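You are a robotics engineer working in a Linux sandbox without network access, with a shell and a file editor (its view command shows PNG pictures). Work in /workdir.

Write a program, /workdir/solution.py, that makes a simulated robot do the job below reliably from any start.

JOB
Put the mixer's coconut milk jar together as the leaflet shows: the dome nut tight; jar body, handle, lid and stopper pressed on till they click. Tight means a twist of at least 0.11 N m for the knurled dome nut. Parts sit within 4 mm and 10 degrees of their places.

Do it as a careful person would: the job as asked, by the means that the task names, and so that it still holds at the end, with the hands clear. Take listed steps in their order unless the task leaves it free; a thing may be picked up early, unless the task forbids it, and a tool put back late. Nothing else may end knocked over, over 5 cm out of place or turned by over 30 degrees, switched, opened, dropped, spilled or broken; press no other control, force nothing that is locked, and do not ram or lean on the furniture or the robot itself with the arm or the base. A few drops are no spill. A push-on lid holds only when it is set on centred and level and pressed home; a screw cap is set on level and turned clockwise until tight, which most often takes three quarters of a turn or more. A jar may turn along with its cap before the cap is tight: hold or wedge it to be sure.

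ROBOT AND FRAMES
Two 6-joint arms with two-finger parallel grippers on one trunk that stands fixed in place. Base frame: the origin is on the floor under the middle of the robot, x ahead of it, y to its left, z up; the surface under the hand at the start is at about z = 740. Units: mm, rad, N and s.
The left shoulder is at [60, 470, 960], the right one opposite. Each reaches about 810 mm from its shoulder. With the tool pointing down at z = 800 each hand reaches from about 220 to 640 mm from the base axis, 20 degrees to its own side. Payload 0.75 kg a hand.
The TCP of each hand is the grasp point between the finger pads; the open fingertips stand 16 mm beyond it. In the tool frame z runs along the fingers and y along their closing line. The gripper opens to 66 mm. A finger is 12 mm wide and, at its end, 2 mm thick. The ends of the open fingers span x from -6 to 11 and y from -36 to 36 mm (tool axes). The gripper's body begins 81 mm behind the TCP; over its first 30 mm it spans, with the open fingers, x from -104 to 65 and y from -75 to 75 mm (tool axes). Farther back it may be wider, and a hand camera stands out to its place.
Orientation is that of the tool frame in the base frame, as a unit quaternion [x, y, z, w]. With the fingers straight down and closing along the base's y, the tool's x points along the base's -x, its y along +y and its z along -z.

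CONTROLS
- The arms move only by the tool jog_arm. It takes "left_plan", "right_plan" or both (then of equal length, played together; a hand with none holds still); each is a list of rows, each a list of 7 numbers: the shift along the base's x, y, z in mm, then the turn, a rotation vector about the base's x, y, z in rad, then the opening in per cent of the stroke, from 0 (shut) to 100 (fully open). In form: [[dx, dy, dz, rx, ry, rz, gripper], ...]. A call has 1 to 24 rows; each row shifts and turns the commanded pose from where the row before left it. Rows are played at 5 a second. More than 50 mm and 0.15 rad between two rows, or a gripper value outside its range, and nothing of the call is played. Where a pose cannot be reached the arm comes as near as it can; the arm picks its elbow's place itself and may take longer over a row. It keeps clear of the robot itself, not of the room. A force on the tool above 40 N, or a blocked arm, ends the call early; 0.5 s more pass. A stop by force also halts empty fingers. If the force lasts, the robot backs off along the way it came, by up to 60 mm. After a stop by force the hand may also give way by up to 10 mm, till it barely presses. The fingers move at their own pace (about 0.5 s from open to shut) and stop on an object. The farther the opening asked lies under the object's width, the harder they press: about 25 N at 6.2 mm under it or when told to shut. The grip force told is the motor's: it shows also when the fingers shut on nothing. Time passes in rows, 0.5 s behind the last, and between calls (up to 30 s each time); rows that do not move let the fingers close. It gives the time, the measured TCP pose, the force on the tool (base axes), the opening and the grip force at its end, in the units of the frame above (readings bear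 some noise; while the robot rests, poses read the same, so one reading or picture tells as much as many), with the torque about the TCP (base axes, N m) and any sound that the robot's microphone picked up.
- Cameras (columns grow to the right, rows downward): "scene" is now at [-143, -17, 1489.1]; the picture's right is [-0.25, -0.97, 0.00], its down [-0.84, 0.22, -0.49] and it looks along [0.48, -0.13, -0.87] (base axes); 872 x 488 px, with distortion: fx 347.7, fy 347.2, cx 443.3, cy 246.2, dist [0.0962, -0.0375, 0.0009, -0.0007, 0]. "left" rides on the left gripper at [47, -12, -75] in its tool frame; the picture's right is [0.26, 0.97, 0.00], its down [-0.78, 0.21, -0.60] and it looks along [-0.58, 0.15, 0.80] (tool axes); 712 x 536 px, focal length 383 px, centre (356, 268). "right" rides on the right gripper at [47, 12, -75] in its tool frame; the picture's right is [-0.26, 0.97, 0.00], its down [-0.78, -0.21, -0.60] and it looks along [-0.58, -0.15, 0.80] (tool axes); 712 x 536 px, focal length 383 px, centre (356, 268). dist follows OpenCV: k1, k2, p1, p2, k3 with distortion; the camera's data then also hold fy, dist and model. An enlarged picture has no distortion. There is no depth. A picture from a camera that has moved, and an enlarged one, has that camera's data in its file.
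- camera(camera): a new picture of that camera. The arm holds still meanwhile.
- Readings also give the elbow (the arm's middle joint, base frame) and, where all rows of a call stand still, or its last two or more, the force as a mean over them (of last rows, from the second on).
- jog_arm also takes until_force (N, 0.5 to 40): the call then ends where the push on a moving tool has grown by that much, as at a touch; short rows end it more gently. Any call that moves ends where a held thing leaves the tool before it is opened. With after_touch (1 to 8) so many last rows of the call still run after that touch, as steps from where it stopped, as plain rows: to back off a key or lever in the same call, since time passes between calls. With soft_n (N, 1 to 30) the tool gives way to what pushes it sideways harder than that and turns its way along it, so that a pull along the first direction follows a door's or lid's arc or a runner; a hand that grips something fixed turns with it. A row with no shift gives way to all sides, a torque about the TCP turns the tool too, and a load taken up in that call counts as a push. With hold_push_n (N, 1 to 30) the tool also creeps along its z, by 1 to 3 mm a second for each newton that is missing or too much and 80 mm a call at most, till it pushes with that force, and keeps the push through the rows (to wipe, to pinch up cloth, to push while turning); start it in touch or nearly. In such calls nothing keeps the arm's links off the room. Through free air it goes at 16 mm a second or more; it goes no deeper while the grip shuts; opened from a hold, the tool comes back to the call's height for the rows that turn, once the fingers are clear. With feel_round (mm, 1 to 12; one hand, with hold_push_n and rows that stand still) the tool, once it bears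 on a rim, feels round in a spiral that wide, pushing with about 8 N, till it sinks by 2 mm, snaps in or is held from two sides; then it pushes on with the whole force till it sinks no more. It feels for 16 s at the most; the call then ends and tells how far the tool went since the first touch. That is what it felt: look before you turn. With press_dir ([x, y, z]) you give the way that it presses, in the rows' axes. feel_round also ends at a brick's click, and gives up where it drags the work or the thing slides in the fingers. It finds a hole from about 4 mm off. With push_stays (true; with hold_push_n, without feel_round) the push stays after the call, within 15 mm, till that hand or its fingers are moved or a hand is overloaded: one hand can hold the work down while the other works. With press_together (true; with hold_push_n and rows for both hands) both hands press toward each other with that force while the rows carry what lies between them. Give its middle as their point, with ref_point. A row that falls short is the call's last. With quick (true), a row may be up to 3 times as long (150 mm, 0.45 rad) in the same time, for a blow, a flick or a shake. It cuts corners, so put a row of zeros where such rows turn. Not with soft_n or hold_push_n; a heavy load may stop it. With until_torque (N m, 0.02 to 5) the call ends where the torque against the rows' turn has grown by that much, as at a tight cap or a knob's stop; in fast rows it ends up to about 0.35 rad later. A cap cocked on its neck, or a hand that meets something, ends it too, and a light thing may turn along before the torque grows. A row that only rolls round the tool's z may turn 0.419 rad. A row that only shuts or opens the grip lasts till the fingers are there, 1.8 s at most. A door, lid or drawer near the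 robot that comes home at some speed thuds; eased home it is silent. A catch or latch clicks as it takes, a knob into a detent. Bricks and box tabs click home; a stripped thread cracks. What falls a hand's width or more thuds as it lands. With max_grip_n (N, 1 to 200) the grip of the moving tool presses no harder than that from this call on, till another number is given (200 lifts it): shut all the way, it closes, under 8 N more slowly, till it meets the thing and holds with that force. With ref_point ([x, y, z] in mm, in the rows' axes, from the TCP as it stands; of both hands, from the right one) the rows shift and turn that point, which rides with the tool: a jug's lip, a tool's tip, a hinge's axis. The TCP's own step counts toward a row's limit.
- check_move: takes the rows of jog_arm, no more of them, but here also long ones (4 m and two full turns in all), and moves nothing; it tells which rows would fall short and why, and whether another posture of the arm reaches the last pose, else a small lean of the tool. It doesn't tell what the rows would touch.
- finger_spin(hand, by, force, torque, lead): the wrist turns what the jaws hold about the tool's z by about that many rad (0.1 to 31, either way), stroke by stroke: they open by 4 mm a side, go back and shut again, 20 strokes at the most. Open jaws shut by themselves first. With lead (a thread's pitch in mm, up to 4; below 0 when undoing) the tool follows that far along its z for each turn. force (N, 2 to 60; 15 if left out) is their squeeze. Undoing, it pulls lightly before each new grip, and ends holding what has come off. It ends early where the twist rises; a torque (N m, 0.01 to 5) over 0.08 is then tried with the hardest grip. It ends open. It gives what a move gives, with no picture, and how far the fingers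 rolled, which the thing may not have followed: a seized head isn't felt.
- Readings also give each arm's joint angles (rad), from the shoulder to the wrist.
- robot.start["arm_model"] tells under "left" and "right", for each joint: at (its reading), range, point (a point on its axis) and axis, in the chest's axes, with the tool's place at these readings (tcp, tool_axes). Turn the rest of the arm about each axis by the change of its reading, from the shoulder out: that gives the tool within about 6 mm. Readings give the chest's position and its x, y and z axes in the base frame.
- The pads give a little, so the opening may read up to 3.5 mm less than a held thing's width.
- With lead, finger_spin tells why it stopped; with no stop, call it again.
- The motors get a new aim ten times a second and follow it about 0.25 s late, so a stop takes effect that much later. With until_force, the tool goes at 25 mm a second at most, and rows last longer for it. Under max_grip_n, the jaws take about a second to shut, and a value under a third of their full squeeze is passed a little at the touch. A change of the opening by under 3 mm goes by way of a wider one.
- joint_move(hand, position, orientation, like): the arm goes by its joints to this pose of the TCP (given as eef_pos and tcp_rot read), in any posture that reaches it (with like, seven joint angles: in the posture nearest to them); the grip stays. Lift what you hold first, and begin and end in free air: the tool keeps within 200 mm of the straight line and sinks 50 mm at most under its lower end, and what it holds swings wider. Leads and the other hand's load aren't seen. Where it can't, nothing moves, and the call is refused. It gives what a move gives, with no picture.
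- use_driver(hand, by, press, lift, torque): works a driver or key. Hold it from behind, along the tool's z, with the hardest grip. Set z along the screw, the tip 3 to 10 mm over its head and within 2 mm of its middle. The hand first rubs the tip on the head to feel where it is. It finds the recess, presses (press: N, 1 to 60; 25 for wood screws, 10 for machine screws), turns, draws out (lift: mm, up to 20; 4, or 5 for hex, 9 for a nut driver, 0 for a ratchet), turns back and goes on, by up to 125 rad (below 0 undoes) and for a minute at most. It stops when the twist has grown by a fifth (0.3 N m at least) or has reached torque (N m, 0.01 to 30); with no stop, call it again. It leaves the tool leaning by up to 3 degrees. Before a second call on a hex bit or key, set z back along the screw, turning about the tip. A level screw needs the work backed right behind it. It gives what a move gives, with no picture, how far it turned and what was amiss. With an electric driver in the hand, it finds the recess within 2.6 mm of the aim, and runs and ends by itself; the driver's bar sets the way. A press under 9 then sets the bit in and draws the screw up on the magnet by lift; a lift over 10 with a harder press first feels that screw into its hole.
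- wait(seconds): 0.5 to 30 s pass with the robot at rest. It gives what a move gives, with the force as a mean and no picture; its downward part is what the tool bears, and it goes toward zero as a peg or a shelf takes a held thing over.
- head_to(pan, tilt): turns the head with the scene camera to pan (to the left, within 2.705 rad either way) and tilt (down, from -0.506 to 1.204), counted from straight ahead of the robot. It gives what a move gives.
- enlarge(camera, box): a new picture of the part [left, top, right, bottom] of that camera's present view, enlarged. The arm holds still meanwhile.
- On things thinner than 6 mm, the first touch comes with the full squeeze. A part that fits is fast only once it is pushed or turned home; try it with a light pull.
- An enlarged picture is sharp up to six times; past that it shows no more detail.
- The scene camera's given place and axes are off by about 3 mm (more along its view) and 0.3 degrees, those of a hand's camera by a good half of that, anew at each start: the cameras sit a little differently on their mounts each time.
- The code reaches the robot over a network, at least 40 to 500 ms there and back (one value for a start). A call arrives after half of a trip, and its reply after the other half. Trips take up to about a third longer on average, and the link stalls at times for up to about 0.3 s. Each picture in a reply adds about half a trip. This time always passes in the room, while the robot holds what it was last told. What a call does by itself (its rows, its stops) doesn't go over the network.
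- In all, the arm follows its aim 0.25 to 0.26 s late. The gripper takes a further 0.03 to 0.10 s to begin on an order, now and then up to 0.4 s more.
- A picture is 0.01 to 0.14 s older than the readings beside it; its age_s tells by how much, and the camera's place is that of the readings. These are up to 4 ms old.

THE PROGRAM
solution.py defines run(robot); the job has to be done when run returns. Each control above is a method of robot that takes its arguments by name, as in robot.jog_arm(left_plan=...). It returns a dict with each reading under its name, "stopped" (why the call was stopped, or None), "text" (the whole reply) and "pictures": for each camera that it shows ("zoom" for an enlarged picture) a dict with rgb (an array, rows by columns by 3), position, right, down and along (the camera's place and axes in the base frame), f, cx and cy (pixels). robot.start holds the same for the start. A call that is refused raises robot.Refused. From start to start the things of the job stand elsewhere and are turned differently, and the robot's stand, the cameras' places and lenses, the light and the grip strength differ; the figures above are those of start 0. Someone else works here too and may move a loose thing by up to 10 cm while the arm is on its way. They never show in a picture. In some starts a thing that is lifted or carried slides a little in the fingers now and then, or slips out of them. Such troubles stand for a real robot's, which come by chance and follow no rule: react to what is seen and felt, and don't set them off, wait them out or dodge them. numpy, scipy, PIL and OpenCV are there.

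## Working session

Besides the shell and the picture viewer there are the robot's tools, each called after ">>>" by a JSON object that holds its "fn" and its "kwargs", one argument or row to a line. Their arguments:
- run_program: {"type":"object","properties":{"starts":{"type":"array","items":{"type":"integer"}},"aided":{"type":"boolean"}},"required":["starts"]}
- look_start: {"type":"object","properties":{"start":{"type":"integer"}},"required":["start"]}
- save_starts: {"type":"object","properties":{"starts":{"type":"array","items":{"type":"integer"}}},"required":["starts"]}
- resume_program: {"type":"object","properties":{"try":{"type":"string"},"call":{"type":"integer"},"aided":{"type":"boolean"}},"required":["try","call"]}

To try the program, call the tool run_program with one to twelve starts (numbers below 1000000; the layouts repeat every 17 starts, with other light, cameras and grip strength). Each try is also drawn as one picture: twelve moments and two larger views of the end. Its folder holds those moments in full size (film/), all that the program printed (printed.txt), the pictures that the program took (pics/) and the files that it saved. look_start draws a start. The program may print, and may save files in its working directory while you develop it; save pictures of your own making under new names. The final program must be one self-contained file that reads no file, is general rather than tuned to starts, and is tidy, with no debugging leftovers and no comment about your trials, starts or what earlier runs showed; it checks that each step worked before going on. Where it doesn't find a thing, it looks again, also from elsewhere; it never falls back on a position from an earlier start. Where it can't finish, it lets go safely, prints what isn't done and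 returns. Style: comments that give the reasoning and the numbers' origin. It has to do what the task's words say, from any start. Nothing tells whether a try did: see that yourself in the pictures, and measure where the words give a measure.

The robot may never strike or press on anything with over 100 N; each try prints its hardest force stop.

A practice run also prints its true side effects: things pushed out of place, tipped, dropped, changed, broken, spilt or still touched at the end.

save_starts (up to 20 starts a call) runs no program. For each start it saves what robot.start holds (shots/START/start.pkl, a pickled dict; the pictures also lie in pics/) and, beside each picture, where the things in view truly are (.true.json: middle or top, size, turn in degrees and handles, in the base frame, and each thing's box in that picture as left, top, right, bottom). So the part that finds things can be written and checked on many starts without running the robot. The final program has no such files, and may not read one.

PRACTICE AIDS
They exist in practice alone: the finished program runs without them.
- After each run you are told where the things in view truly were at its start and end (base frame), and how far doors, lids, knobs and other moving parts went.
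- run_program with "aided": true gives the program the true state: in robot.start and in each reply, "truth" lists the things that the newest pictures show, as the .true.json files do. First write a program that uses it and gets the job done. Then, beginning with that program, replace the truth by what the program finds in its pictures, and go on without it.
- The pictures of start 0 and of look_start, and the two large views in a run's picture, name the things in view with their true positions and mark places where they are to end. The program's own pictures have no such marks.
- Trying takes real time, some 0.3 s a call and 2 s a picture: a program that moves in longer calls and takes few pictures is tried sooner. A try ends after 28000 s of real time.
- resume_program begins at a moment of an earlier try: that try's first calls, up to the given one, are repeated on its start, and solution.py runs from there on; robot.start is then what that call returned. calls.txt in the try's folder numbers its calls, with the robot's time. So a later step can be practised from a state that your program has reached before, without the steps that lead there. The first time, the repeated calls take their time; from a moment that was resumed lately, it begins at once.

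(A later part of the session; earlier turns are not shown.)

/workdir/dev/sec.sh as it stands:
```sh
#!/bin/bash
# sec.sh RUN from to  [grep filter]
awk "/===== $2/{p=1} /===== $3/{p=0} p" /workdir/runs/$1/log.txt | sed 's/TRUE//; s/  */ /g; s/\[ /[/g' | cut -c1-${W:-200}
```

```bash
cd /workdir/dev; cat s60_plan.py
```

```text
# ---------------------------------------------------------------------------
# Planning: which hand takes a part how, where there is room, and by which way.
# ---------------------------------------------------------------------------
def shell(xs, ys, zs, spacing=10.0):
    """Points on the faces of a box."""
    lines = [np.linspace(low, high, int((high - low) / spacing) + 2) for low, high in (xs, ys, zs)]
    grid = np.stack(np.meshgrid(*lines), axis=-1).reshape(-1, 3)
    return grid[np.any((grid == grid.min(axis=0)) | (grid == grid.max(axis=0)), axis=1)]


def finger_points():
    """Points round one shut finger, from its sections (z, least x, greatest x, thickness)."""
    sections = np.array([(-81, -28, 31, 29), (-52, -28, 31, 29), (-42, -23, 22, 28), (-20, -15, 17, 19), (16.7, -2, 9, 1)])
    rings = []
    for z in (16.7, 13, 9, 5, 0, -6, -13, -20, -28, -36, -44, -52, -61, -71):
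        low, high, thickness = (np.interp(z, sections[:, 0], sections[:, k]) for k in (1, 2, 3))
        ring_ = shell((low, high), (0.07 * max(-z, 0), thickness), (z - 99, z + 99), 5.0 if z > -10 else 9.0)
        rings.append(np.unique(ring_[np.abs(ring_[:, 2] - z) < 98][:, :2], axis=0) @ np.eye(2, 3) + EZ * z)
    return np.vstack(rings)


HAND_POINTS = np.vstack([shell(*spans, spacing) for spans, spacing in zip(HAND_BOXES, (10, 14, 14, 10, 18))])
FINGER_POINTS = finger_points()
HEAD = np.array([-143.0, 0.0, 1490.0])
TOOL_DOWN = np.diag([-1.0, 1.0, -1.0])


def hand_shape(opening):
    """Points on the hand, and the room that each needs: the farther from the fingertips, the less sure its place."""
    finger_ = FINGER_POINTS + EY * opening / 2
    points = np.vstack([finger_, finger_ * [1, -1, 1], HAND_POINTS])
    return points, np.minimum(0.5 + 0.07 * (PAD[2] - points[:, 2]), 9.0)


class Room:
    """Some of the scene's things, as obstacles."""
    AMPLE = 30.0

    def __init__(self, scene, without=()):
        self.scene = scene
        clouds = [part.cloud()[part.materials != WOOD] for part in scene.known() if part not in without]
        self.points = np.vstack(clouds + [np.zeros((1, 3))])
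        self.tree = cKDTree(self.points)

    def distance(self, points):
        to_wall = np.minimum(points[..., 1] - self.scene.ends[0] + 12, self.AMPLE)
        return np.minimum(self.tree.query(points, distance_upper_bound=self.AMPLE)[0], to_wall)

    def clearance(self, tool, shape):
        """The room to spare between the obstacles and a shape that rides with the tool, and under it."""
        points, margins = apply(tool, shape[0]), shape[1]
        return np.min(self.distance(points) - margins), np.min(points[:, 2] - self.scene.ground(points) - margins)

    def rise_to_clear(self, cloud):
        """How far something must go straight up to be above all that stands in it or within 12 mm of it."""
        def cells(points):
            return tuple(np.clip((points[:, :2] + [0, 900]) // 4, 0, 449).astype(int).T)

        heights = np.full((450, 450), TABLE_Z, np.float32)
        np.maximum.at(heights, cells(self.points), self.points[:, 2])
        return float(np.max(cv2.dilate(heights, np.ones((7, 7)))[cells(cloud)] - cloud[:, 2]))


class Grips:
    """All the ways to take one part: tool poses in its frame, each with the width held and a cost."""

    def __init__(self, name):
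        # fitting_costs is what a grip costs besides, if the part is to be fitted with it.
        self.poses, self.widths, self.fitting_costs = [], [], []
        round_ = np.arange(0, 360, 15) * DEG
        if name in ("bush", "spacer", "nut", "lid", "stopper"):
            # The fingertips end 1.5 mm over a pegged part's underside, clear of the peg's shoulder.
            height, width, bite = {"bush": (4.5, 25, 3), "spacer": (4.5, 18.7, 3), "nut": (8, 24.6, 5.5),
                                   "lid": (22, 37.6, 7), "stopper": (24, 19.6, 5.5)}[name]
            for angle in round_:
                # The nut is turned by rolling the tool, so it belongs on the tool's axis.
                self._add(EZ * height, heading(angle), width, bite, ahead=0.5 if name == "nut" else PAD[0])
            for sign in (1, -1) if name == "stopper" else ():
                # A stopper that lies has its knob under its flange.
                self._add(EZ * 12.5, sign * EY, 38, 6, fitting_cost=np.inf)
        elif "beater" in name:
            # The four-armed one is taken by its wires, the other by its hub.
            angles, width, bite, lean = ((45, 135, 225, 315), 25, 4, 20) if name.startswith("four") else ((90, 270), 18.5, 3, 40)
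            for angle in angles:
                self._add(EZ * 4.5, heading(angle * DEG), width, bite, range(-lean, lean + 1, 10))
        elif name == "handle":
            # Only a grip right over the peg guides it well enough. One on its side is taken across its bar, or along its peg.
            for sign in (1, -1):
                self._add((9, 0, 79), sign * EY, 19.6, 5)
                self._add((43.3, 0, 50), sign * EY, 21.2, 7, fitting_cost=np.inf)
                self._add((6, 0, 70.2), sign * EZ, 31.5, 5, fitting_cost=np.inf)
                for height in (30, 46):
                    self._add((43.3, 0, height), sign * EX, 15.5, 6, fitting_cost=np.inf)
        else:
            # Rings too wide for the gripper are pinched by their wall.
            radius, height, width, bite, flare = {"foot": (51, 39.5, 7.5, 6.5, 0), "gasket": (42.7, 5.5, 7, 2.5, 0),
                                                  "sleeve": (35.6, 90, 3.2, 10, 0), "body": (57, 96, 3, 11, 0.131)}[name]
            for k, sign in np.ndindex(24, 2):
                out = heading(round_[k])
                closing = (-1) ** sign * unit(out - flare * EZ)
                self._add(radius * out + EZ * height, closing, width, bite, range(-50, 51, 10))
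                # A tube that has fallen over is taken aslant, at either end. Only a short bite then fits its curved wall.
                for z, leans in ((4, (130, 145, 215, 230)), (height + 5, (-50, 50))) if name in ("sleeve", "body") and k % 2 else ():
                    self._add((radius + flare * (z - height)) * out + EZ * z, closing, width, 6, leans, fitting_cost=np.inf)
        self.poses, self.widths, self.fitting_costs = np.array(self.poses), np.array(self.widths), np.array(self.fitting_costs)
        # What the hand's camera cannot see of a part, it cannot steer.
        points = Part(name).points[::20]
        seen = np.array([apply(inv(grip @ MOUNTS["right"]), points) for grip in self.poses])
        self.costs = 8 * np.mean(seen[..., 1] < -0.68 * seen[..., 2], axis=1)
        if name in ("nut", "gasket"):
            # A leaning fingertip would meet the foot's wall before the gasket is inside it.
            self.fitting_costs[-self.poses[:, 2, 2] < np.cos((15 if name == "gasket" else 5) * DEG)] = np.inf
        elif name == "handle":
            # From straight above its tilt does not show.
            eyes_x = (self.poses @ MOUNTS["right"])[:, 0, 3]
            self.fitting_costs += 4.0 * (np.abs(eyes_x - 22) < 45)

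    def _add(self, contact, closing, width, bite, leans=range(-170, 171, 10), ahead=PAD[0], fitting_cost=0.0):
        """Grips that close along one line through the contact, with the fingertips bite mm beyond it."""
        down = unit(closing * closing[2] - EZ) if abs(closing[2]) < 1 else EX
        upright = np.c_[np.cross(closing, down), closing, down]
        for R in turns(closing, np.array(leans) * DEG) @ upright:
            self.poses.append(pose(contact - R @ [ahead, 0, PAD[2] - bite], R))
            self.widths.append(width)
            self.fitting_costs.append(fitting_cost)


GRIPS = {name: Grips(name) for name in SHAPES if name not in FURNITURE}
# How much wider than a part the fingers stand to take it, and to let it go.
TAKING, RELEASING = 18.0, 8.0


class Move:
    """A plan to take a part from one pose to another with one grip. It ends at a goal (final), in the air or on the table."""

    def __init__(self, arm, part, index, start, goal, lift, drop, final, in_air):
        self.arm, self.part, self.index, self.start, self.goal = arm, part, index, start, goal
        self.lift, self.drop, self.final, self.in_air = lift, drop, final, in_air
        grips = GRIPS[part.name]
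        self.grip, self.width = grips.poses[index], grips.widths[index]
        self.opening, self.release = self.width + TAKING, self.width + RELEASING


class Planner:
    """Finds the cheapest chain of moves that brings a part to one of some goal poses.

    Where no grip suits both ends, because the part lies on its side or only the
    other arm reaches it, the chain leads over rests on the table or from hand to hand.
    """
    MOVE_COST = 7.0

    def __init__(self, scene, arms, part):
        self.scene, self.arms, self.part, self.grips = scene, arms, part, GRIPS[part.name]
        group = scene.group(part)
        self.room = Room(scene, without=group)
        self.own = np.vstack([apply(inv(part.world()) @ p.world(), p.points) for p in group])
        self.own_tree = cKDTree(self.own)
        self.shapes = {width + gap: hand_shape(width + gap) for width in set(self.grips.widths) for gap in (0, RELEASING, TAKING)}
        self.fouled, self.checked = {}, {}
        self.holder = next((arm for arm in arms if arm.hold is not None and arm.hold.part is part), None)
        if self.holder:
            # What counts now is how the part has come to sit in the fingers.
            self.grips, index = deepcopy(self.grips), self.holder.hold.index
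            self.grips.poses[index], self.fouled[index] = inv(part.world()) @ self.holder.tool, False

    def rise(self, T):
        """How far above a pose the part is free to move sideways."""
        return max(self.room.rise_to_clear(apply(T, self.own)), 12) + 14

    def posture_costs(self, poses, rise, lean_scale):
        """For poses that differ by turn and place only: the cost of each arm and grip, obstacles aside."""
        costs = np.full((len(poses), len(self.arms), len(self.grips.poses)), np.inf, np.float32)
        tools = poses[0] @ self.grips.poses
        lean = np.arccos(np.clip(-tools[:, 2, 2], -1, 1))
        points, margins = self.shapes[max(self.shapes)]
        lowest = (tools[:, 2, :3] @ points.T - margins).min(axis=1) + tools[:, 2, 3]
        ground = min(apply(poses[0], self.own)[:, 2].min(), self.scene.ground(poses[0, :3, 3]))
        usable = np.flatnonzero((lean < 95 * DEG) & (lowest > ground - 2))
        tools = poses[:, None] @ self.grips.poses[usable]
        above = tools + rise * np.outer(np.eye(4)[2], np.eye(4)[3])
        for k, arm in enumerate(self.arms):
            costs[:, k, usable] = (np.maximum(awkwardness(inverse(arm.side, tools)), 0.7 * awkwardness(inverse(arm.side, above)))
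                                   + (lean[usable] / lean_scale) ** 2 + self.grips.costs[usable])
        return costs

    def crowding(self, T, index, gap=TAKING):
        """What it costs that things are near a hand which comes down to this grip; inf if it would touch."""
        grip, width = self.grips.poses[index], self.grips.widths[index]
        shape = self.shapes[width + gap]
        if index not in self.fouled:
            points, margins = self.shapes[width + TAKING]
            self.fouled[index] = np.min(self.own_tree.query(apply(grip, points), distance_upper_bound=10)[0] - 0.5 * margins) < 1
        tool = T @ grip
        key = ((tool[:3] * [20, 20, 20, 1] + 0.01).round().astype(int).tobytes(), width + gap)
        if key not in self.checked and not self.fouled[index]:
            spare, over_ground = self.room.clearance(tool, shape)
            # The open hand comes and goes along its fingers; the shut one lifts and lowers the part.
            for other, on_way in ((backed(tool, 14), shape), (backed(tool, 30), shape), (shifted(tool, EZ * 22), self.shapes[width])):
                spare = min(spare, self.room.clearance(other, on_way)[0]) if spare > 0 else spare
            # A part that is in hand has to go somewhere, even if a fingertip then touches the table.
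            sunk = over_ground < (-3 if self.holder and self.holder.hold.index == index else -0.3)
            self.checked[key] = np.inf if spare <= 0 or sunk else (max(8 - spare, 0) / 4) ** 2
        return np.inf if self.fouled[index] else self.checked[key]

    def rests(self):
        """For each way up that the part can be set down: its poses at some roomy sites, turned every way."""
        families = []
        for up in SET_DOWN.get(self.part.name, [EZ]):
            R = turn_between(up, EZ)
            middle, cloud = R @ self.part.middle, self.own @ R.T
            lying, chosen = pose([-middle[0], -middle[1], -cloud[:, 2].min()], R), []
            radii, low = np.linalg.norm((cloud - middle)[:, :2], axis=1), cloud[:, 2] < cloud[:, 2].min() + BOARD_TOP
            # A round part on its side may roll: it needs more level ground about it, and 110 mm to the table's edge.
            rolls = not self.part.period and up[2] < 1
            sites, spare = free_sites(self.scene, radii.max(), radii[low].max() + 20 * rolls, self.scene.group(self.part), 110 * rolls)
            far = np.max([np.linalg.norm((sites - shoulder(side))[:, :2], axis=1) for side in (1, -1)], axis=0)
            # First some sites that both arms reach, then those with the most room.
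            for costs, count in ((0.5 * far - np.minimum(spare, 35), 8), (0.1 * far - np.minimum(spare, 60), 20)):
                for site in sites[np.argsort(costs)]:
                    if len(chosen) < count and all(norm(site - other) > 45 for other in chosen):
                        chosen.append(site)
            if chosen:
                families.append(np.array([pose(site, yaw) @ lying for site in chosen for yaw in turns(EZ, np.arange(12) * 30 * DEG)]))
        return families

    def way_down(self):
        """The Move that sets the held part down at the rest that is easiest to reach."""
        k, index = self.arms.index(self.holder), self.holder.hold.index
        options = [option for family in self.rests() for option in zip(self.posture_costs(family, 30, 26 * DEG)[:, k, index], family)]
        for cost, T in sorted(options, key=lambda option: option[0]):
            if np.isfinite(cost) and np.isfinite(self.crowding(T, index)):
                return Move(self.holder, self.part, index, None, T, 0, self.rise(T), True, False)
        raise Setback("there is no place to set the %s down" % self.part.name)

    def starts(self):
        """The part's pose. A round one may be taken to lie any way about its axis: one with its y level, or any if it stands."""
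        T = self.part.world()
        if self.part.period or self.part.rides_with is not None:
            return [T]
        spins = np.arange(12) * 30 * DEG if T[2, 2] < -0.9 else [0]
        return [T @ pose(R=rot(EZ * (np.arctan2(T[2, 1], T[2, 0]) + spin))) for spin in spins]

    def handovers(self):
        """The handle alone has room for two hands: poses in the air, and for each the grips' costs and the arm that gives.

        One hand holds its bar from the side and the other takes its top from
        above. Both lean in by 45 degrees, which keeps them 30 mm apart or more.
        """
        along, on_bar = self.grips.poses[:, 2, 2], np.isin(self.grips.widths, (15.5, 21.2))
        giving, taking = on_bar & (along > -0.2) & (along < 0.6), np.isfinite(self.grips.fitting_costs) & (along < -0.9)
        for k, arm in enumerate(self.arms if self.part.name == "handle" else []):
            for R in rot(-EX * arm.side * 45 * DEG) @ turns(EZ, np.arange(4) * 90 * DEG):
                T = pose([380, 0, 970] - R @ self.part.middle, R)
                costs = self.posture_costs(T[None], 30, 45 * DEG)[0]
                costs[k, ~giving] = costs[1 - k, ~taking] = np.inf
                yield T, np.where(costs < 4, costs, np.inf), k

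    def plan(self, goals, goal_costs=0.0, fitting=True):
        """The Moves of the cheapest chain and its cost; none and inf if there is no chain. fitting is false where the goals are on the table."""
        starts = self.starts()
        poses, first = np.array(starts + list(goals)), len(starts)
        ends = len(poses)
        costs = np.concatenate([self.posture_costs(T[None], self.rise(T), 26 * DEG) for T in starts]
                               + [self.posture_costs(poses[first:], self.rise(poses[first]), (20 if fitting else 26) * DEG)])
        costs[first:] += self.grips.fitting_costs if fitting else 0
        costs[costs > 25] = np.inf
        values, givers = np.r_[np.full(first, np.inf), np.ones(ends - first) * goal_costs], {}
        for node, index in zip(*np.nonzero(np.isfinite(costs).any(axis=1))):
            costs[node, :, index] += self.crowding(poses[node], index, TAKING if node < first else RELEASING)
        if self.holder:
            costs[0] = np.inf
            costs[0, self.arms.index(self.holder), self.holder.hold.index] = 0
        chain, cost = self._cheapest(costs, values, first, givers)
        if cost > 2 * self.MOVE_COST + np.min(values):
            for T, in_air, giver in self.handovers():
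                givers[len(poses)] = giver
                poses, costs = np.concatenate([poses, [T]]), np.concatenate([costs, [in_air]])
            for family in self.rests():
                poses, costs = np.concatenate([poses, family]), np.concatenate([costs, self.posture_costs(family, 30, 26 * DEG)])
            values, done = np.r_[values, np.full(len(poses) - ends, np.inf)], set()
            # Obstacles at the rests are costly to check, so that is done only for the chain that is ahead.
            while True:
                chain, cost = self._cheapest(costs, values, first, givers)
                unchecked = {(node, index) for a, _, index, b in chain for node in (a, b) if node >= ends} - done
                if not unchecked:
                    break
                for node, index in unchecked:
                    crowding = self.crowding(poses[node], index)
                    costs[slice(None) if self.fouled[index] else node, :, index] += crowding
                done |= unchecked
        return [Move(self.arms[k], self.part, index, poses[a], poses[b], self.rise(poses[a]), self.rise(poses[b]), b < ends, b in givers)
                for a, k, index, b in chain], cost

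    def _cheapest(self, costs, values, starts, givers):
        """Work back from the goals, a move at a time; gives (from, arm, grip, to) for each move from one of the first poses."""
        rounds, best = [], ([], np.inf)
        for _ in range(5):
            if best[1] < (len(rounds) + 1) * self.MOVE_COST:
                break
            landing = costs + values[:, None, None].astype(np.float32)
            for node, k in givers.items():
                landing[node, 1 - k] = np.inf
            taking = costs + landing.min(axis=0)
            for node, k in givers.items():
                taking[node, k] = np.inf
            rounds.append((taking.reshape(len(costs), -1).argmin(axis=1), landing.argmin(axis=0)))
            values = taking.min(axis=(1, 2)) + self.MOVE_COST
            node = values[:starts].argmin()
            if values[node] < best[1]:
                chain, cost = [], values[node]
                for holds, targets in rounds[::-1]:
                    k, index = divmod(holds[node], costs.shape[2])
                    chain.append((node, k, index, targets[k, index]))
                    node = targets[k, index]
                best = (chain, cost)
        return best


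def plan_route(scene, arm, goal):
    """Joint angles, row by row, to a goal posture: as low as leaves the hand and its load 20 mm of room."""
    load = scene.group(arm.hold.part) if arm.hold else []
    room, (points, margins) = Room(scene, without=load), hand_shape(arm.width)
    for part in load:
        cloud = apply(inv(arm.tool), part.cloud()[::len(part.points) // 400 + 1])
        points, margins = np.vstack([points, cloud]), np.r_[margins, np.full(len(cloud), 2.0)]

    def spare(q):
        return np.array(room.clearance(forward(arm.side, q + arm.error[:6]), (points, margins)))

    ends = [arm.q, goal]
    heights, spares = [forward(arm.side, q)[2, 3] for q in ends], [spare(q) for q in ends]
    best = (-np.inf, None)
    for level in min(heights) + np.array([0, 20, 45, 75, 110, 150, 200, 260]):
        corners = [ends[0]] + [raised(arm.side, q, level - z) for q, z in zip(ends, heights)] + [ends[1]]
        legs = [arm.swing(a, b) for a, b in zip(corners, corners[1:])]
        path = np.array([arm.q] + [q for leg in legs for q in leg])
        fine = np.array([a + (b - a) * share for a, b in zip(path, path[1:]) for share in (0.33, 0.67, 1)])
        # Near its ends a way cannot have more room than they have.
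        places = np.array([forward(arm.side, q)[:3, 3] for q in fine])
        needed = np.min([s - 4 + 0.15 * np.linalg.norm(places - forward(arm.side, q)[:3, 3], axis=1, keepdims=True)
                         for q, s in zip(ends, spares)], axis=0)
        worst = np.min([spare(q) for q in fine] - np.minimum(needed, 20))
        if worst > best[0] + 1:
            best = (worst, path[1:])
        if worst >= 0:
            break
    if best[0] < -14:
        raise Setback("there is no free way for the %s arm" % arm.name)
    return best[1]


def free_sites(scene, radius, base, without, from_edge=0):
    """Places on the table or a board where a thing with these radii would stand flat, with the room left round it at each."""
    margin = max(base + 25, from_edge)
    xs, ys = np.arange(scene.edge + margin, 620, 12.0), np.arange(-480, min(scene.ends[1] - margin, 330), 12.0)
    grid = np.stack(np.meshgrid(xs, ys, 0.0), axis=-1).reshape(-1, 3)
    rim = grid[:, None] + (base + 10) * turns(EZ, np.arange(24) * 15 * DEG)[:, :, 0]
    grid[:, 2] = scene.ground(grid)
    flat = np.all(scene.ground(rim) == grid[:, 2:], axis=1)
    spare = cKDTree(Room(scene, without).points[:, :2]).query(grid[:, :2])[0] - radius
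    keep = flat & (spare > 10)
    return grid[keep], spare[keep]


def best_posture(scene, arms, tools_for, costs, opening, spare):
    """Of the tool poses that tools_for gives for each arm, the cheapest with room to spare; as (arm, joint angles)."""
    room, shape, options = Room(scene), hand_shape(opening), []
    for arm in arms:
        tools = tools_for(arm)
        qs = inverse(arm.side, tools)
        sums = costs + awkwardness(qs) + 0.1 * np.abs(qs - arm.q).sum(axis=1) + 2 * (1 + tools[:, 2, 2])
        options += [option for option in zip(sums, [arm] * len(qs), qs, tools) if np.isfinite(option[0])]
    for _, arm, q, tool in sorted(options, key=lambda option: option[0]):
        if min(room.clearance(tool, shape)) > spare:
            return arm, q
    raise Setback("no free hand can get there")


def viewpoint(scene, arms, target, distance, without=()):
    """An arm and a posture from which its camera sees a point, and from another side than the head does."""
    sights = (turns(EZ, np.arange(12) * 30 * DEG)[:, None] @ turns(EY, np.array([15, 30, 45]) * DEG) @ -EZ).reshape(-1, 3)
    room, cameras, costs = Room(scene, without), [], []
    for sight in sights:
        hidden = np.mean(room.distance(target - np.outer(np.arange(30, distance, 10), sight)) < 15)
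        for roll in turns(EZ, np.arange(12) * 30 * DEG):
            # The target is put 8 degrees above the picture's middle, clear of the fingers.
            cameras.append(pose(target - distance * sight, turn_between(EZ, sight) @ roll @ rot(-EX * 8 * DEG)))
            costs.append(20 * hidden + 2 * max(sight @ unit(target - HEAD), 0.6))
    return best_posture(scene, arms, lambda arm: np.array(cameras) @ inv(arm.mount), np.array(costs), STROKE, 20)


def upright_over(scene, arms, point, opening):
    """An arm and a posture with the fingertips at a point and level. The more a hand leans, the less surely it pushes straight down."""
    leans = np.tile(np.arange(-30, 31, 10), 24)
    Rs = turns(EZ, np.repeat(np.arange(24) * 15 * DEG, 7)) @ turns(EY, leans * DEG) @ TOOL_DOWN
    tools = np.array([pose(point - R @ PAD, R) for R in Rs])
    return best_posture(scene, arms, lambda arm: tools, (leans / 8) ** 2, opening, 8)


def plan_rake(scene, arms, part):
    """How fingertips laid on a crowded part can draw it along the ground, to more room: the arm, its first pose and the part's way."""
    room, shape, cloud = Room(scene, scene.group(part)), hand_shape(0), part.cloud()[::3]
    from_above, floor, options = cKDTree(room.points[:, :2]), cloud[:, 2].min(), []
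    top = cloud[cloud[:, 2] > cloud[:, 2].max() - 1.5]
    tip = top[np.linalg.norm(top - part.centre(), axis=1).argmin()]
    Rs = (turns(EZ, np.arange(24) * 15 * DEG)[:, None] @ turns(EY, np.arange(-60, 61, 10) * DEG) @ TOOL_DOWN).reshape(-1, 3, 3)
    Rs = (Rs[:, None] @ turns(EZ, np.array([0, 30, -30]) * DEG)).reshape(-1, 3, 3)
    tools = np.array([pose(tip - R @ PAD, R) for R in Rs])
    for way in turns(EZ, np.arange(24) * 15 * DEG)[:, :, 0]:
        lengths = np.arange(0, 81, 10)
        swept = cloud + lengths[:, None, None] * way
        # The part may graze what it lies against, if it then draws away from it.
        gaps = room.distance(swept).min(axis=1)
        free = ((gaps > np.minimum(gaps[0] - 1 + 0.1 * lengths, 5)) & (scene.ground(swept).max(axis=1) < floor + 4)
                & (swept[..., 0].min(axis=1) > scene.edge + 15))
        gains = from_above.query(swept[..., :2])[0].min(axis=1).clip(0, 100) * np.cumprod(free)
        if gains.max() > gains[0] + 12:
            way = way * lengths[gains.argmax()]
            for arm in arms:
                costs = sum(awkwardness(inverse(arm.side, T)) for T in (tools, pose(way) @ tools)) + 6 * tools[:, 2, 2] - 0.1 * gains.max()
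                options += [(cost, arm, k, way) for k, cost in enumerate(costs) if np.isfinite(cost)]
    roomy = [min(min(room.clearance(backed(tool, height), shape)) for height in (0, 25, 50)) > 1 for tool in tools]
    for _, arm, k, way in sorted(options, key=lambda option: option[0]):
        if roomy[k] and all(min(room.clearance(shifted(tools[k], way * share), shape)) > 1 for share in (0.33, 0.67, 1)):
            return arm, tools[k], way
    raise Setback("no hand can take the %s or draw it to more room" % part.name)
```

```bash
cd /workdir; W=170 dev/sec.sh 055_start89 sleeve stopper | head -250
```

```text
===== sleeve #470 t671
[cp slee call 470]
 L108 #473 l 9.9mm 6.1d | sleeve 0.46/168 1.8mm 7.6d 
 INSPECT L109 #476 33s sleeve [615. 214. 800.] y-0 t7 -> [614. 218. 802.] y1 t1 sleeve [613, 218, 801] y-54.0 t0
 PLAN sleeve 15.6s cost 13.4 (l 80 31>30 [367. -112.])
 L110 #479 l 0.5mm 0.2d | sleeve 0.63/495 1.6mm 0.6d 
 L111 #481 l 1.3mm 0.2d | sleeve 0.54/136 3.1mm 0.8d 
 L112 #486 l 0.5mm 0.1d | sleeve 0.24/124 1.2mm 0.1d 
SETBACK #486 the sleeve is not where it was @ ['fit_part', 'put_on', 'fetch', 'take', 'expect']
RECOVER #486
SURVEY L113 #495 foot [367. -112. 779.] y45 t0; sleeve [615. 218. 800.] y-3 t1; body [593. 63. 804.] y-112 t1; handle [557. -179. 754.] y85 t56; lid [460. 245. 764.] y0 t
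===== sleeve #495 t713
 L114 #497 l 1.1mm 0.7d | sleeve 0.60/175 1.1mm 0.3d 
 INSPECT L115 #500 20s sleeve [615. 217. 801.] y-3 t1 -> [614. 218. 802.] y-6 t1 sleeve [613, 218, 801] y-54.0 t0
 PLAN sleeve 12.5s cost 13.4 (l 80 31>30 [367. -112.])
 L116 #503 l 0.3mm 0.1d | sleeve 0.63/489 1.4mm 0.5d 
 L117 #505 l 0.6mm 0.2d | sleeve 0.41/130 1.3mm 0.2d 
 L118 #509 l 0.5mm 0.1d | sleeve 0.23/119 2.1mm 0.1d 
SETBACK #509 the sleeve is not where it was @ ['fit_part', 'put_on', 'fetch', 'take', 'expect']
RECOVER #509
SURVEY L119 #518 foot [367. -112. 779.] y45 t0; sleeve [615. 218. 801.] y-1 t2; body [593. 63. 804.] y-112 t1; handle [557. -179. 754.] y85 t56; lid [460. 245. 764.] y1 t
===== sleeve #518 t752
 L120 #520 l 0.9mm 0.5d | sleeve 0.58/172 0.5mm 0.4d 
 INSPECT L121 #523 19s sleeve [614. 217. 801.] y-1 t1 -> [614. 217. 802.] y-5 t1 sleeve [613, 218, 801] y-54.0 t0
 PLAN sleeve 5.4s cost 13.4 (l 80 31>30 [367. -112.])
 L122 #526 l 0.4mm 0.1d | sleeve 0.63/491 1.0mm 0.6d 
 L123 #528 l 0.8mm 0.1d | sleeve 0.25/131 2.6mm 0.4d 
 L124 #532 l 0.3mm 0.1d | sleeve 0.12/137 0.9mm 0.6d 
SETBACK #532 the sleeve is not where it was @ ['fit_part', 'put_on', 'fetch', 'take', 'expect']
RECOVER #532
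SURVEY L125 #541 foot [367. -112. 779.] y45 t0; sleeve [617. 218. 799.] y-0 t2; body [593. 63. 805.] y-109 t3; handle [557. -179. 754.] y85 t56; lid [460. 245. 765.] y2 t
===== sleeve #541 t790
 L126 #543 l 1.1mm 0.3d | sleeve 0.55/169 3.2mm 0.3d 
 INSPECT L127 #546 27s sleeve [615. 217. 801.] y-0 t2 -> [615. 218. 802.] y-3 t1 sleeve [613, 218, 801] y-54.0 t0
 PLAN sleeve 13.0s cost 13.4 (l 80 31>30 [367. -112.])
 L128 #549 l 0.3mm 0.1d | sleeve 0.64/514 1.2mm 0.5d 
 L129 #551 l 0.4mm 0.1d | sleeve 0.36/136 1.3mm 0.4d 
 L130 #553 l 0.3mm 0.1d | sleeve 0.09/132 1.4mm 0.4d 
SETBACK #553 the sleeve is not where it was @ ['fit_part', 'put_on', 'fetch', 'take', 'expect']
RECOVER #553
SURVEY L131 #562 foot [367. -112. 779.] y45 t0; sleeve [617. 219. 799.] y-2 t1; body [593. 63. 805.] y-111 t1; handle [557. -179. 754.] y85 t56; lid [461. 245. 764.] y2 t
===== sleeve #562 t826
 L132 #564 l 1.1mm 0.3d | sleeve 0.59/168 2.8mm 0.3d 
 INSPECT L133 #567 17s sleeve [615. 218. 801.] y-2 t1 -> [615. 218. 802.] y-5 t1 sleeve [613, 218, 801] y-54.0 t0
 PLAN sleeve 15.1s cost 13.4 (l 80 31>30 [367. -112.])
 L134 #570 l 0.2mm 0.1d | sleeve 0.62/483 1.5mm 0.6d 
 L135 #572 l 0.7mm 0.1d | sleeve 0.49/134 2.3mm 0.7d 
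 L136 #577 l 0.4mm 0.1d | sleeve 0.27/136 1.5mm 0.0d 
 L137 #584 l 1.6mm 0.2d | sleeve 0.43/378 5.1mm 3.0d 
 TOOK w2.7 q [0.26 0.72 1.17 0.41 0.82 -0.68] inhand [0.1 -6.4 -3.7 3.7 -1.2 0.4] [609. 219. 828.] y-3 t2 sleeve [609, 219, 828] y-61.0 t3
 INSERT q [1.07 0.83 0.83 -0.16 1.05 0.43]
[cp in_slee call 585]
 SIGHT 6.8mm 0.5d
 L138 #588 l 4.2mm 1.4d | foot 0.82/210 1.3mm 0.2d | sleeve 0.50/384 1.5mm 0.8d off [0.3 -0.3 46.6] rot [0.6 -0.3 0. ] r foot [366, -110, 779] y-45.0 t0 | sleeve [370, -1
 L139 #592 l 1.3mm 0.1d | foot 0.80/210 0.8mm 0.0d | sleeve 0.50/381 0.8mm 0.4d off [1. -0.4 39.4] rot [-0.2 0.7 0. ] r foot [366, -110, 779] y-45.0 t0 | sleeve [370, -11
 L140 #596 l 0.4mm 0.1d | foot 0.79/211 0.5mm 0.0d | sleeve 0.50/381 1.3mm 0.7d off [-1.8 1.2 39.6] rot [0.1 1.6 -0. ] r foot [366, -110, 779] y-45.0 t0 | sleeve [369, -1
 L141 #600 l 1.1mm 0.2d | foot 0.85/235 1.1mm 0.1d | sleeve 0.47/379 1.6mm 0.8d off [2.5 1.9 23.9] rot [-0.3 0.5 0. ] r foot [366, -110, 779] y-45.0 t0 | sleeve [371, -10
 L142 #604 l 0.6mm 0.2d | foot 0.88/250 0.3mm 0.0d | sleeve 0.48/383 2.5mm 1.6d off [-0.9 3. 11.4] rot [0.6 1.5 -0. ] r foot [366, -110, 779] y-45.0 t0 | sleeve [369, -10
 RECONSIDER sleeve 2.5mm 1.4d
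 L143 #607 l 0.6mm 0.1d | foot 0.86/250 1.3mm 0.1d | sleeve 0.51/381 2.0mm 1.2d off [-1.8 3.5 10.9] rot [0.5 1.3 -0. ] r foot [366, -110, 779] y-45.0 t0 | sleeve [368, -1
 L144 #611 l 0.6mm 0.1d | foot 0.89/247 1.0mm 0.1d | sleeve 0.51/371 2.8mm 1.5d off [-1.3 -0.2 10.5] rot [0.5 1.3 -0. ] r foot [367, -111, 779] y-45.0 t0 | sleeve [371, -
 L145 #618 l 0.6mm 0.2d | foot 0.89/236 3.0mm 0.7d | sleeve 0.57/367 1.6mm 0.8d off [-1. 3.1 9.6] rot [0.5 -1.5 0. ] r foot [371, -112, 779] y-45.0 t0 | sleeve [373, -111
 L146 #622 l 0.3mm 0.1d | foot 0.91/238 1.0mm 0.5d | sleeve 0.55/355 1.0mm 0.5d off [-1.7 0.4 4.7] rot [-0.2 -0.7 -0. ] r foot [372, -113, 779] y-46.0 t0 | sleeve [373, -
 L147 #626 l 0.2mm 0.1d | foot 0.87/249 0.4mm 0.0d | sleeve 0.57/369 1.1mm 0.6d off [-1.9 3.2 6.5] rot [0.2 -0.3 0. ] r foot [372, -113, 779] y-46.0 t0 | sleeve [373, -11
 L148 #633 l 0.2mm 0.1d | foot 0.89/248 0.9mm 0.2d | sleeve 0.56/382 1.3mm 0.7d off [-2.1 -0. 7.9] rot [0.2 0.4 -0. ] r foot [373, -114, 779] y-46.0 t0 | sleeve [375, -11
 L149 #640 l 0.4mm 0.2d | foot 0.88/243 3.2mm 0.3d | sleeve 0.56/372 1.5mm 0.8d off [0.2 2.5 7.7] rot [-0.5 -0.4 -0. ] r foot [376, -117, 779] y-45.0 t0 | sleeve [379, -1
 L150 #644 l 0.1mm 0.1d | foot 0.89/246 0.4mm 0.1d | sleeve 0.58/349 0.6mm 0.4d off [-1.2 0.5 1.3] rot [-0.2 0.2 0. ] r foot [376, -117, 779] y-45.0 t0 | sleeve [378, -11
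 L151 #652 l 0.6mm 0.4d | foot 0.90/209 2.6mm 0.7d | sleeve 0.73/449 1.0mm 0.7d off [0.7 0.1 -0.8] rot [-0.1 0.7 0. ] r foot [378, -120, 779] y-46.0 t0 | sleeve [380, -12
 MISFIT 1.0
 DONE r foot [378, -120, 779] y-46.0 t0 | sleeve [380, -120, 819] y-57.0 t0
===== body #652 t955
[cp body call 652]
 PLAN handle 1.3s cost 21.6 (r 23 1>1 [555. -288.][0.9 0. 0.5]) (r 17 59>0 [420. -76.])
 PLAN handle 3.3s cost 15.3 (r 19 41>20 [328. -75.])
 PLAN handle 2.2s cost 17.6 (r 190 41>20 [327. -166.])
 PLAN handle 3.6s cost 15.3 (r 19 41>20 [418. -167.])
 L152 #654 l 1.0mm 0.7d | body 0.64/107 2.4mm 2.6d 
 INSPECT L153 #657 31s body [592. 64. 804.] y-112 t1 -> [590. 66. 805.] y-111 t0 r body [591, 64, 804] y-111.0 t0
 PLAN body 4.0s cost 14.0 (l 568 31>31 [373. -121.])
 L154 #661 l 2.4mm 0.5d | body 0.85/253 5.4mm 1.1d 
 L155 #663 l 1.2mm 0.2d | foot 0.67/7 0.6mm 0.3d | body 0.82/60 0.8mm 0.3d 
 L156 #666 l 0.3mm 0.0d | foot 0.38/5 0.6mm 0.5d | body 0.86/78 1.3mm 0.3d 
 SIGHT 4.7mm 0.2d
 L157 #675 l 2.1mm 0.5d | foot 0.99/22 3.7mm 2.2d | body 0.75/234 2.1mm 1.3d 
 TOOK w4.5 q [0.57 0.74 1.13 0.46 0.86 2.11] inhand [1.5 0.2 1.8 -1.1 0.8 0.7] [589. 64. 826.] y-112 t1 r body [589, 65, 826] y-112.0 t1
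 INSERT q [1.03 0.67 0.89 0.36 1.13 2.28]
[cp in_body call 676]
 L158 #679 l 1.3mm 0.5d | foot 0.79/104 0.3mm 0.6d | body 0.75/253 3.0mm 1.4d off [-5.9 2.1 100.4] rot [0.3 1.6 1. ] r foot [378, -120, 779] y-46.0 t0 | r body [366, -126
 L159 #683 l 0.8mm 0.1d | foot 0.79/100 0.7mm 0.1d | body 0.72/269 0.1mm 0.1d off [0.1 -2. 101.8] rot [-0.4 -0.1 -0.3] r foot [378, -120, 779] y-46.0 t0 | r body [371, -1
 L160 #688 l 0.2mm 0.0d | foot 0.77/101 0.5mm 0.0d | body 0.74/268 0.4mm 0.2d off [0. -0.8 100.1] rot [-0.1 0.2 -0. ] r foot [378, -120, 779] y-46.0 t0 | r body [371, -12
 L161 #692 l 0.4mm 0.1d | foot 0.78/129 0.7mm 0.0d | body 0.71/251 0.2mm 0.3d off [-0.1 0.7 82.1] rot [0.2 0.3 0.2] r foot [378, -120, 779] y-46.0 t0 | r body [371, -127,
 L162 #696 l 0.8mm 0.1d | foot 0.80/188 0.1mm 0.6d | body 0.83/276 0.7mm 0.3d off [-2.1 0.1 9.7] rot [0.2 0.5 -0.6] r foot [378, -120, 779] y-46.0 t0 | r body [369, -127,
 L163 #703 l 0.1mm 0.1d | foot 0.78/184 0.2mm 0.0d | body 0.82/277 0.1mm 0.0d off [-0. -2.2 9.8] rot [-0.3 0.1 -0.5] r foot [378, -120, 779] y-46.0 t0 | r body [371, -129
 L164 #710 l 0.1mm 0.0d | foot 0.83/183 0.2mm 0.1d | body 0.83/272 0.3mm 0.2d off [-0.8 0.6 8.3] rot [0.1 0.5 -0.1] r foot [378, -120, 779] y-46.0 t0 | r body [370, -127,
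 L165 #714 l 0.2mm 0.0d | foot 0.70/182 0.4mm 0.1d | body 0.80/230 0.8mm 0.4d off [0.1 -0.5 1.1] rot [-0.4 -0.1 -0.1] r foot [378, -120, 779] y-46.0 t0 | r body [371, -12
 press 4 [-5.7 4.7 7.4] [322.8 -100.9 879.3] w 4.5 r foot [378, -120, 779] y-46.0 t0 | r body [371, -127, 831] y-136.0 t0
 press 8 [-3.9 -1.9 13.1] [323. -100.8 879.3] w 4.6 r foot [378, -120, 779] y-46.0 t0 | r body [371, -127, 831] y-136.0 t0
 press 12 [-6.1 -2.8 14.3] [323.3 -99.2 878.8] w 4.6 r foot [379, -119, 779] y-47.0 t0 | r body [371, -126, 831] y-137.0 t0
 press 16 [-4. -9.3 18.6] [323.8 -96.4 878.1] w 4.5 r foot [379, -119, 779] y-48.0 t0 | r body [371, -125, 831] y-138.0 t0
 press 20 [-4.9 -7.6 23.1] [330.6 -90.4 876.9] w 5.0 r foot [385, -114, 779] y-50.0 t0 | r body [377, -120, 831] y-140.0 t1
 press 24 [-4.7 -9.1 26.2] [333.4 -82.3 872.8] w 5.4 r foot [388, -110, 781] y-51.0 t3 | r body [379, -114, 833] y-141.0 t3
 press 1 [-4.6 9.5 4.2] [336.1 -75.9 869.1] w 4.2 r foot [396, -105, 784] y-51.0 t6 | r body [383, -108, 835] y-141.0 t6
 L166 #728 l 0.9mm 0.3d | foot 0.15/310 2.8mm 1.9d | body 0.13/369 0.9mm 0.4d off [0.2 0. 0.9] rot [0.1 -0.4 0.2] r foot [390, -100, 779] y-52.0 t0 | r body [382, -107, 8
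 MISFIT inf
SETBACK #728 the body is not in its seat @ ['fit_part']
RECOVER #728
SURVEY L167 #735 foot [388. -103. 779.] y129 t0; body [414. -114. 797.] y-138 t8; handle [556. -180. 751.] y83 t63; lid [457. 244. 766.] y2 t1; stoppe [655. -88. 756.] y-
===== body #735 t1097
 L168 #737 r 1.2mm 0.3d | foot 0.70/68 1.1mm 0.3d | body 0.19/104 0.8mm 1.0d 
 INSPECT L169 #740 17s foot [390. -103. 779.] y129 t0 -> [390. -103. 779.] y129 t0 r foot [390, -100, 779] y-52.0 t0
 L170 #743 r 0.7mm 0.2d | foot 0.78/343 0.4mm 0.6d | body 0.59/485 1.1mm 0.7d off [-0.6 0.2 1. ] rot [-0.1 0.2 0.7] r foot [390, -100, 779] y-52.0 t0 | r body [382, -107,
 MISFIT 1.1
 PLAN handle 0.8s cost 15.7 (r 18 50>10 [350. -53.])
 PLAN handle 0.5s cost 15.6 (r 19 40>20 [339. -143.])
 PLAN handle 0.6s cost 15.2 (r 19 40>20 [430. -154.])
 PLAN handle 0.7s cost 31.3 (r 19 40>39 [405. 156.][0.9 0. 0.5]) (l 60 21>35 [380. 12.] AIR) (r 16 55>10 [440. -63.])
 PLAN body 3.4s cost 8.1 (r 398 12>12 [390. -103.])
 L171 #746 r 1.2mm 0.3d | foot 0.49/68 0.4mm 0.4d | body 0.65/278 1.9mm 0.4d off [1.1 0.8 -0.3] rot [0.2 -0.2 1.1] r foot [390, -100, 779] y-52.0 t0 | r body [382, -107, 
 L172 #748 r 1.4mm 0.2d | foot 0.92/65 0.7mm 0.0d | body 0.67/111 0.3mm 0.1d off [1.1 0.2 -0.1] rot [0.1 -0.2 1.1] r foot [390, -100, 779] y-52.0 t0 | r body [382, -107, 
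 L173 #751 r 0.4mm 0.0d | foot 0.88/71 0.3mm 0.1d | body 0.63/85 0.2mm 0.1d off [1.3 0.2 -0. ] rot [0.1 -0.2 1. ] r foot [390, -100, 779] y-52.0 t0 | r body [382, -107, 8
 L174 #758 r 0.9mm 0.1d | foot 0.18/194 0.4mm 0.5d | body 0.51/238 4.0mm 1.9d off [-1.1 5.4 90.4] rot [0.7 1.7 2.4] r foot [384, -94, 869] y-50.0 t4 | r body [380, -102, 
 TOOK w4.0 q [1. 0.57 1.04 -0.08 1.68 -0.19] inhand [-1. 3.7 1.4 -1.1 -0. -1.5] [396. -106. 920.] y-50 t2 r body [380, -102, 921] y-140.0 t4
 INSERT q [0.63 0.51 1.12 0.28 1.45 2.6 ]
[cp in_body call 760]
 L175 #763 r 0.5mm 0.1d | foot 0.17/200 1.2mm 1.1d | body 0.52/361 0.3mm 0.8d off [3.8 -2.4 95.2] rot [-1.1 -0.2 1.1] r foot [395, -102, 873] y129.0 t3 | r body [401, -94
 TURN body -87
 L176 #766 r 0.4mm 0.1d | foot 0.20/174 1.2mm 2.6d | body 0.63/399 2.1mm 1.4d off [6.1 -5.1 94.4] rot [-1.5 -1.8 0.9] r foot [395, -103, 874] y129.0 t3 | r body [401, -95
SETBACK #766 the foot is not where it was @ ['fit_part', 'put_on', 'insert', 'watch', 'expect']
RECOVER #766
SURVEY L177 #774 foot NONE; handle [557. -180. 750.] y87 t59; lid [456. 244. 766.] y3 t1; stoppe [655. -88. 756.] y-0 t0; small [475. -375. 753.] y-86 t0; large [469. 131
RECOVER #778
SURVEY L179 #785 foot NONE; handle [554. -180. 753.] y85 t58; lid [456. 244. 766.] y3 t1; stoppe [655. -88. 756.] y-0 t0; small [475. -376. 753.] y-86 t0; large [469. 131
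===== body #785 t1202
SETBACK #803 the foot is nowhere to be seen @ ['fit_part', 'inspect', 'hunt']
RECOVER #803
SURVEY L188 #810 foot NONE; handle [554. -178. 754.] y85 t59; lid [460. 246. 767.] y2 t1; stoppe [657. -87. 756.] y-0 t0; small [475. -374. 753.] y-86 t0; large [472. 133
END t1254 calls 814 cpu 428 mem 365 catches []
Traceback (most recent call last):
 File "solution.py", line 2511, in run
 try: main(RB)
 ~~~~^^^^
 File "solution.py", line 2647, in main
 def main(rb): job_run(rb)
 ~~~~~~~^^^^
 File "solution.py", line 2454, in run
 stage()
 ~~~~~^^
 File "solution.py", line 2525, in <lambda>
 orig=getattr(cls,name); setattr(cls,name,lambda *a,**k:f(orig,*a,**k))
 ~^^^^^^^^^^^^^
 File "solution.py", line 2588, in _
 try: o(H)
 ~^^^
 File "solution.py", line 2436, in work
 self.attempt(self.fit_part, step)
 ~~~~~~~~~~~~^^^^^^^^^^^^^^^^^^^^^
 File "solution.py", line 2420, in attempt
 self.recover()
 ~~~~~~~~~~~~^^
 File "solution.py", line 2413, in recover
 super().recover()
 ~~~~~~~~~~~~~~~^^
 File "solution.py", line 2525, in <lambda>
 orig=getattr(cls,name); setattr(cls,name,lambda *a,**k:f(orig,*a,**k))
 ~^^^^^^^^^^^^^
 File "solution.py", line 2599, in _
 if NSET[0]>MAXSET[0]: raise RuntimeError('dev abort')
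 ^^^^^^^^^^^^^^^^^^^^^^^^^^^^^^^
RuntimeError: dev abort
```

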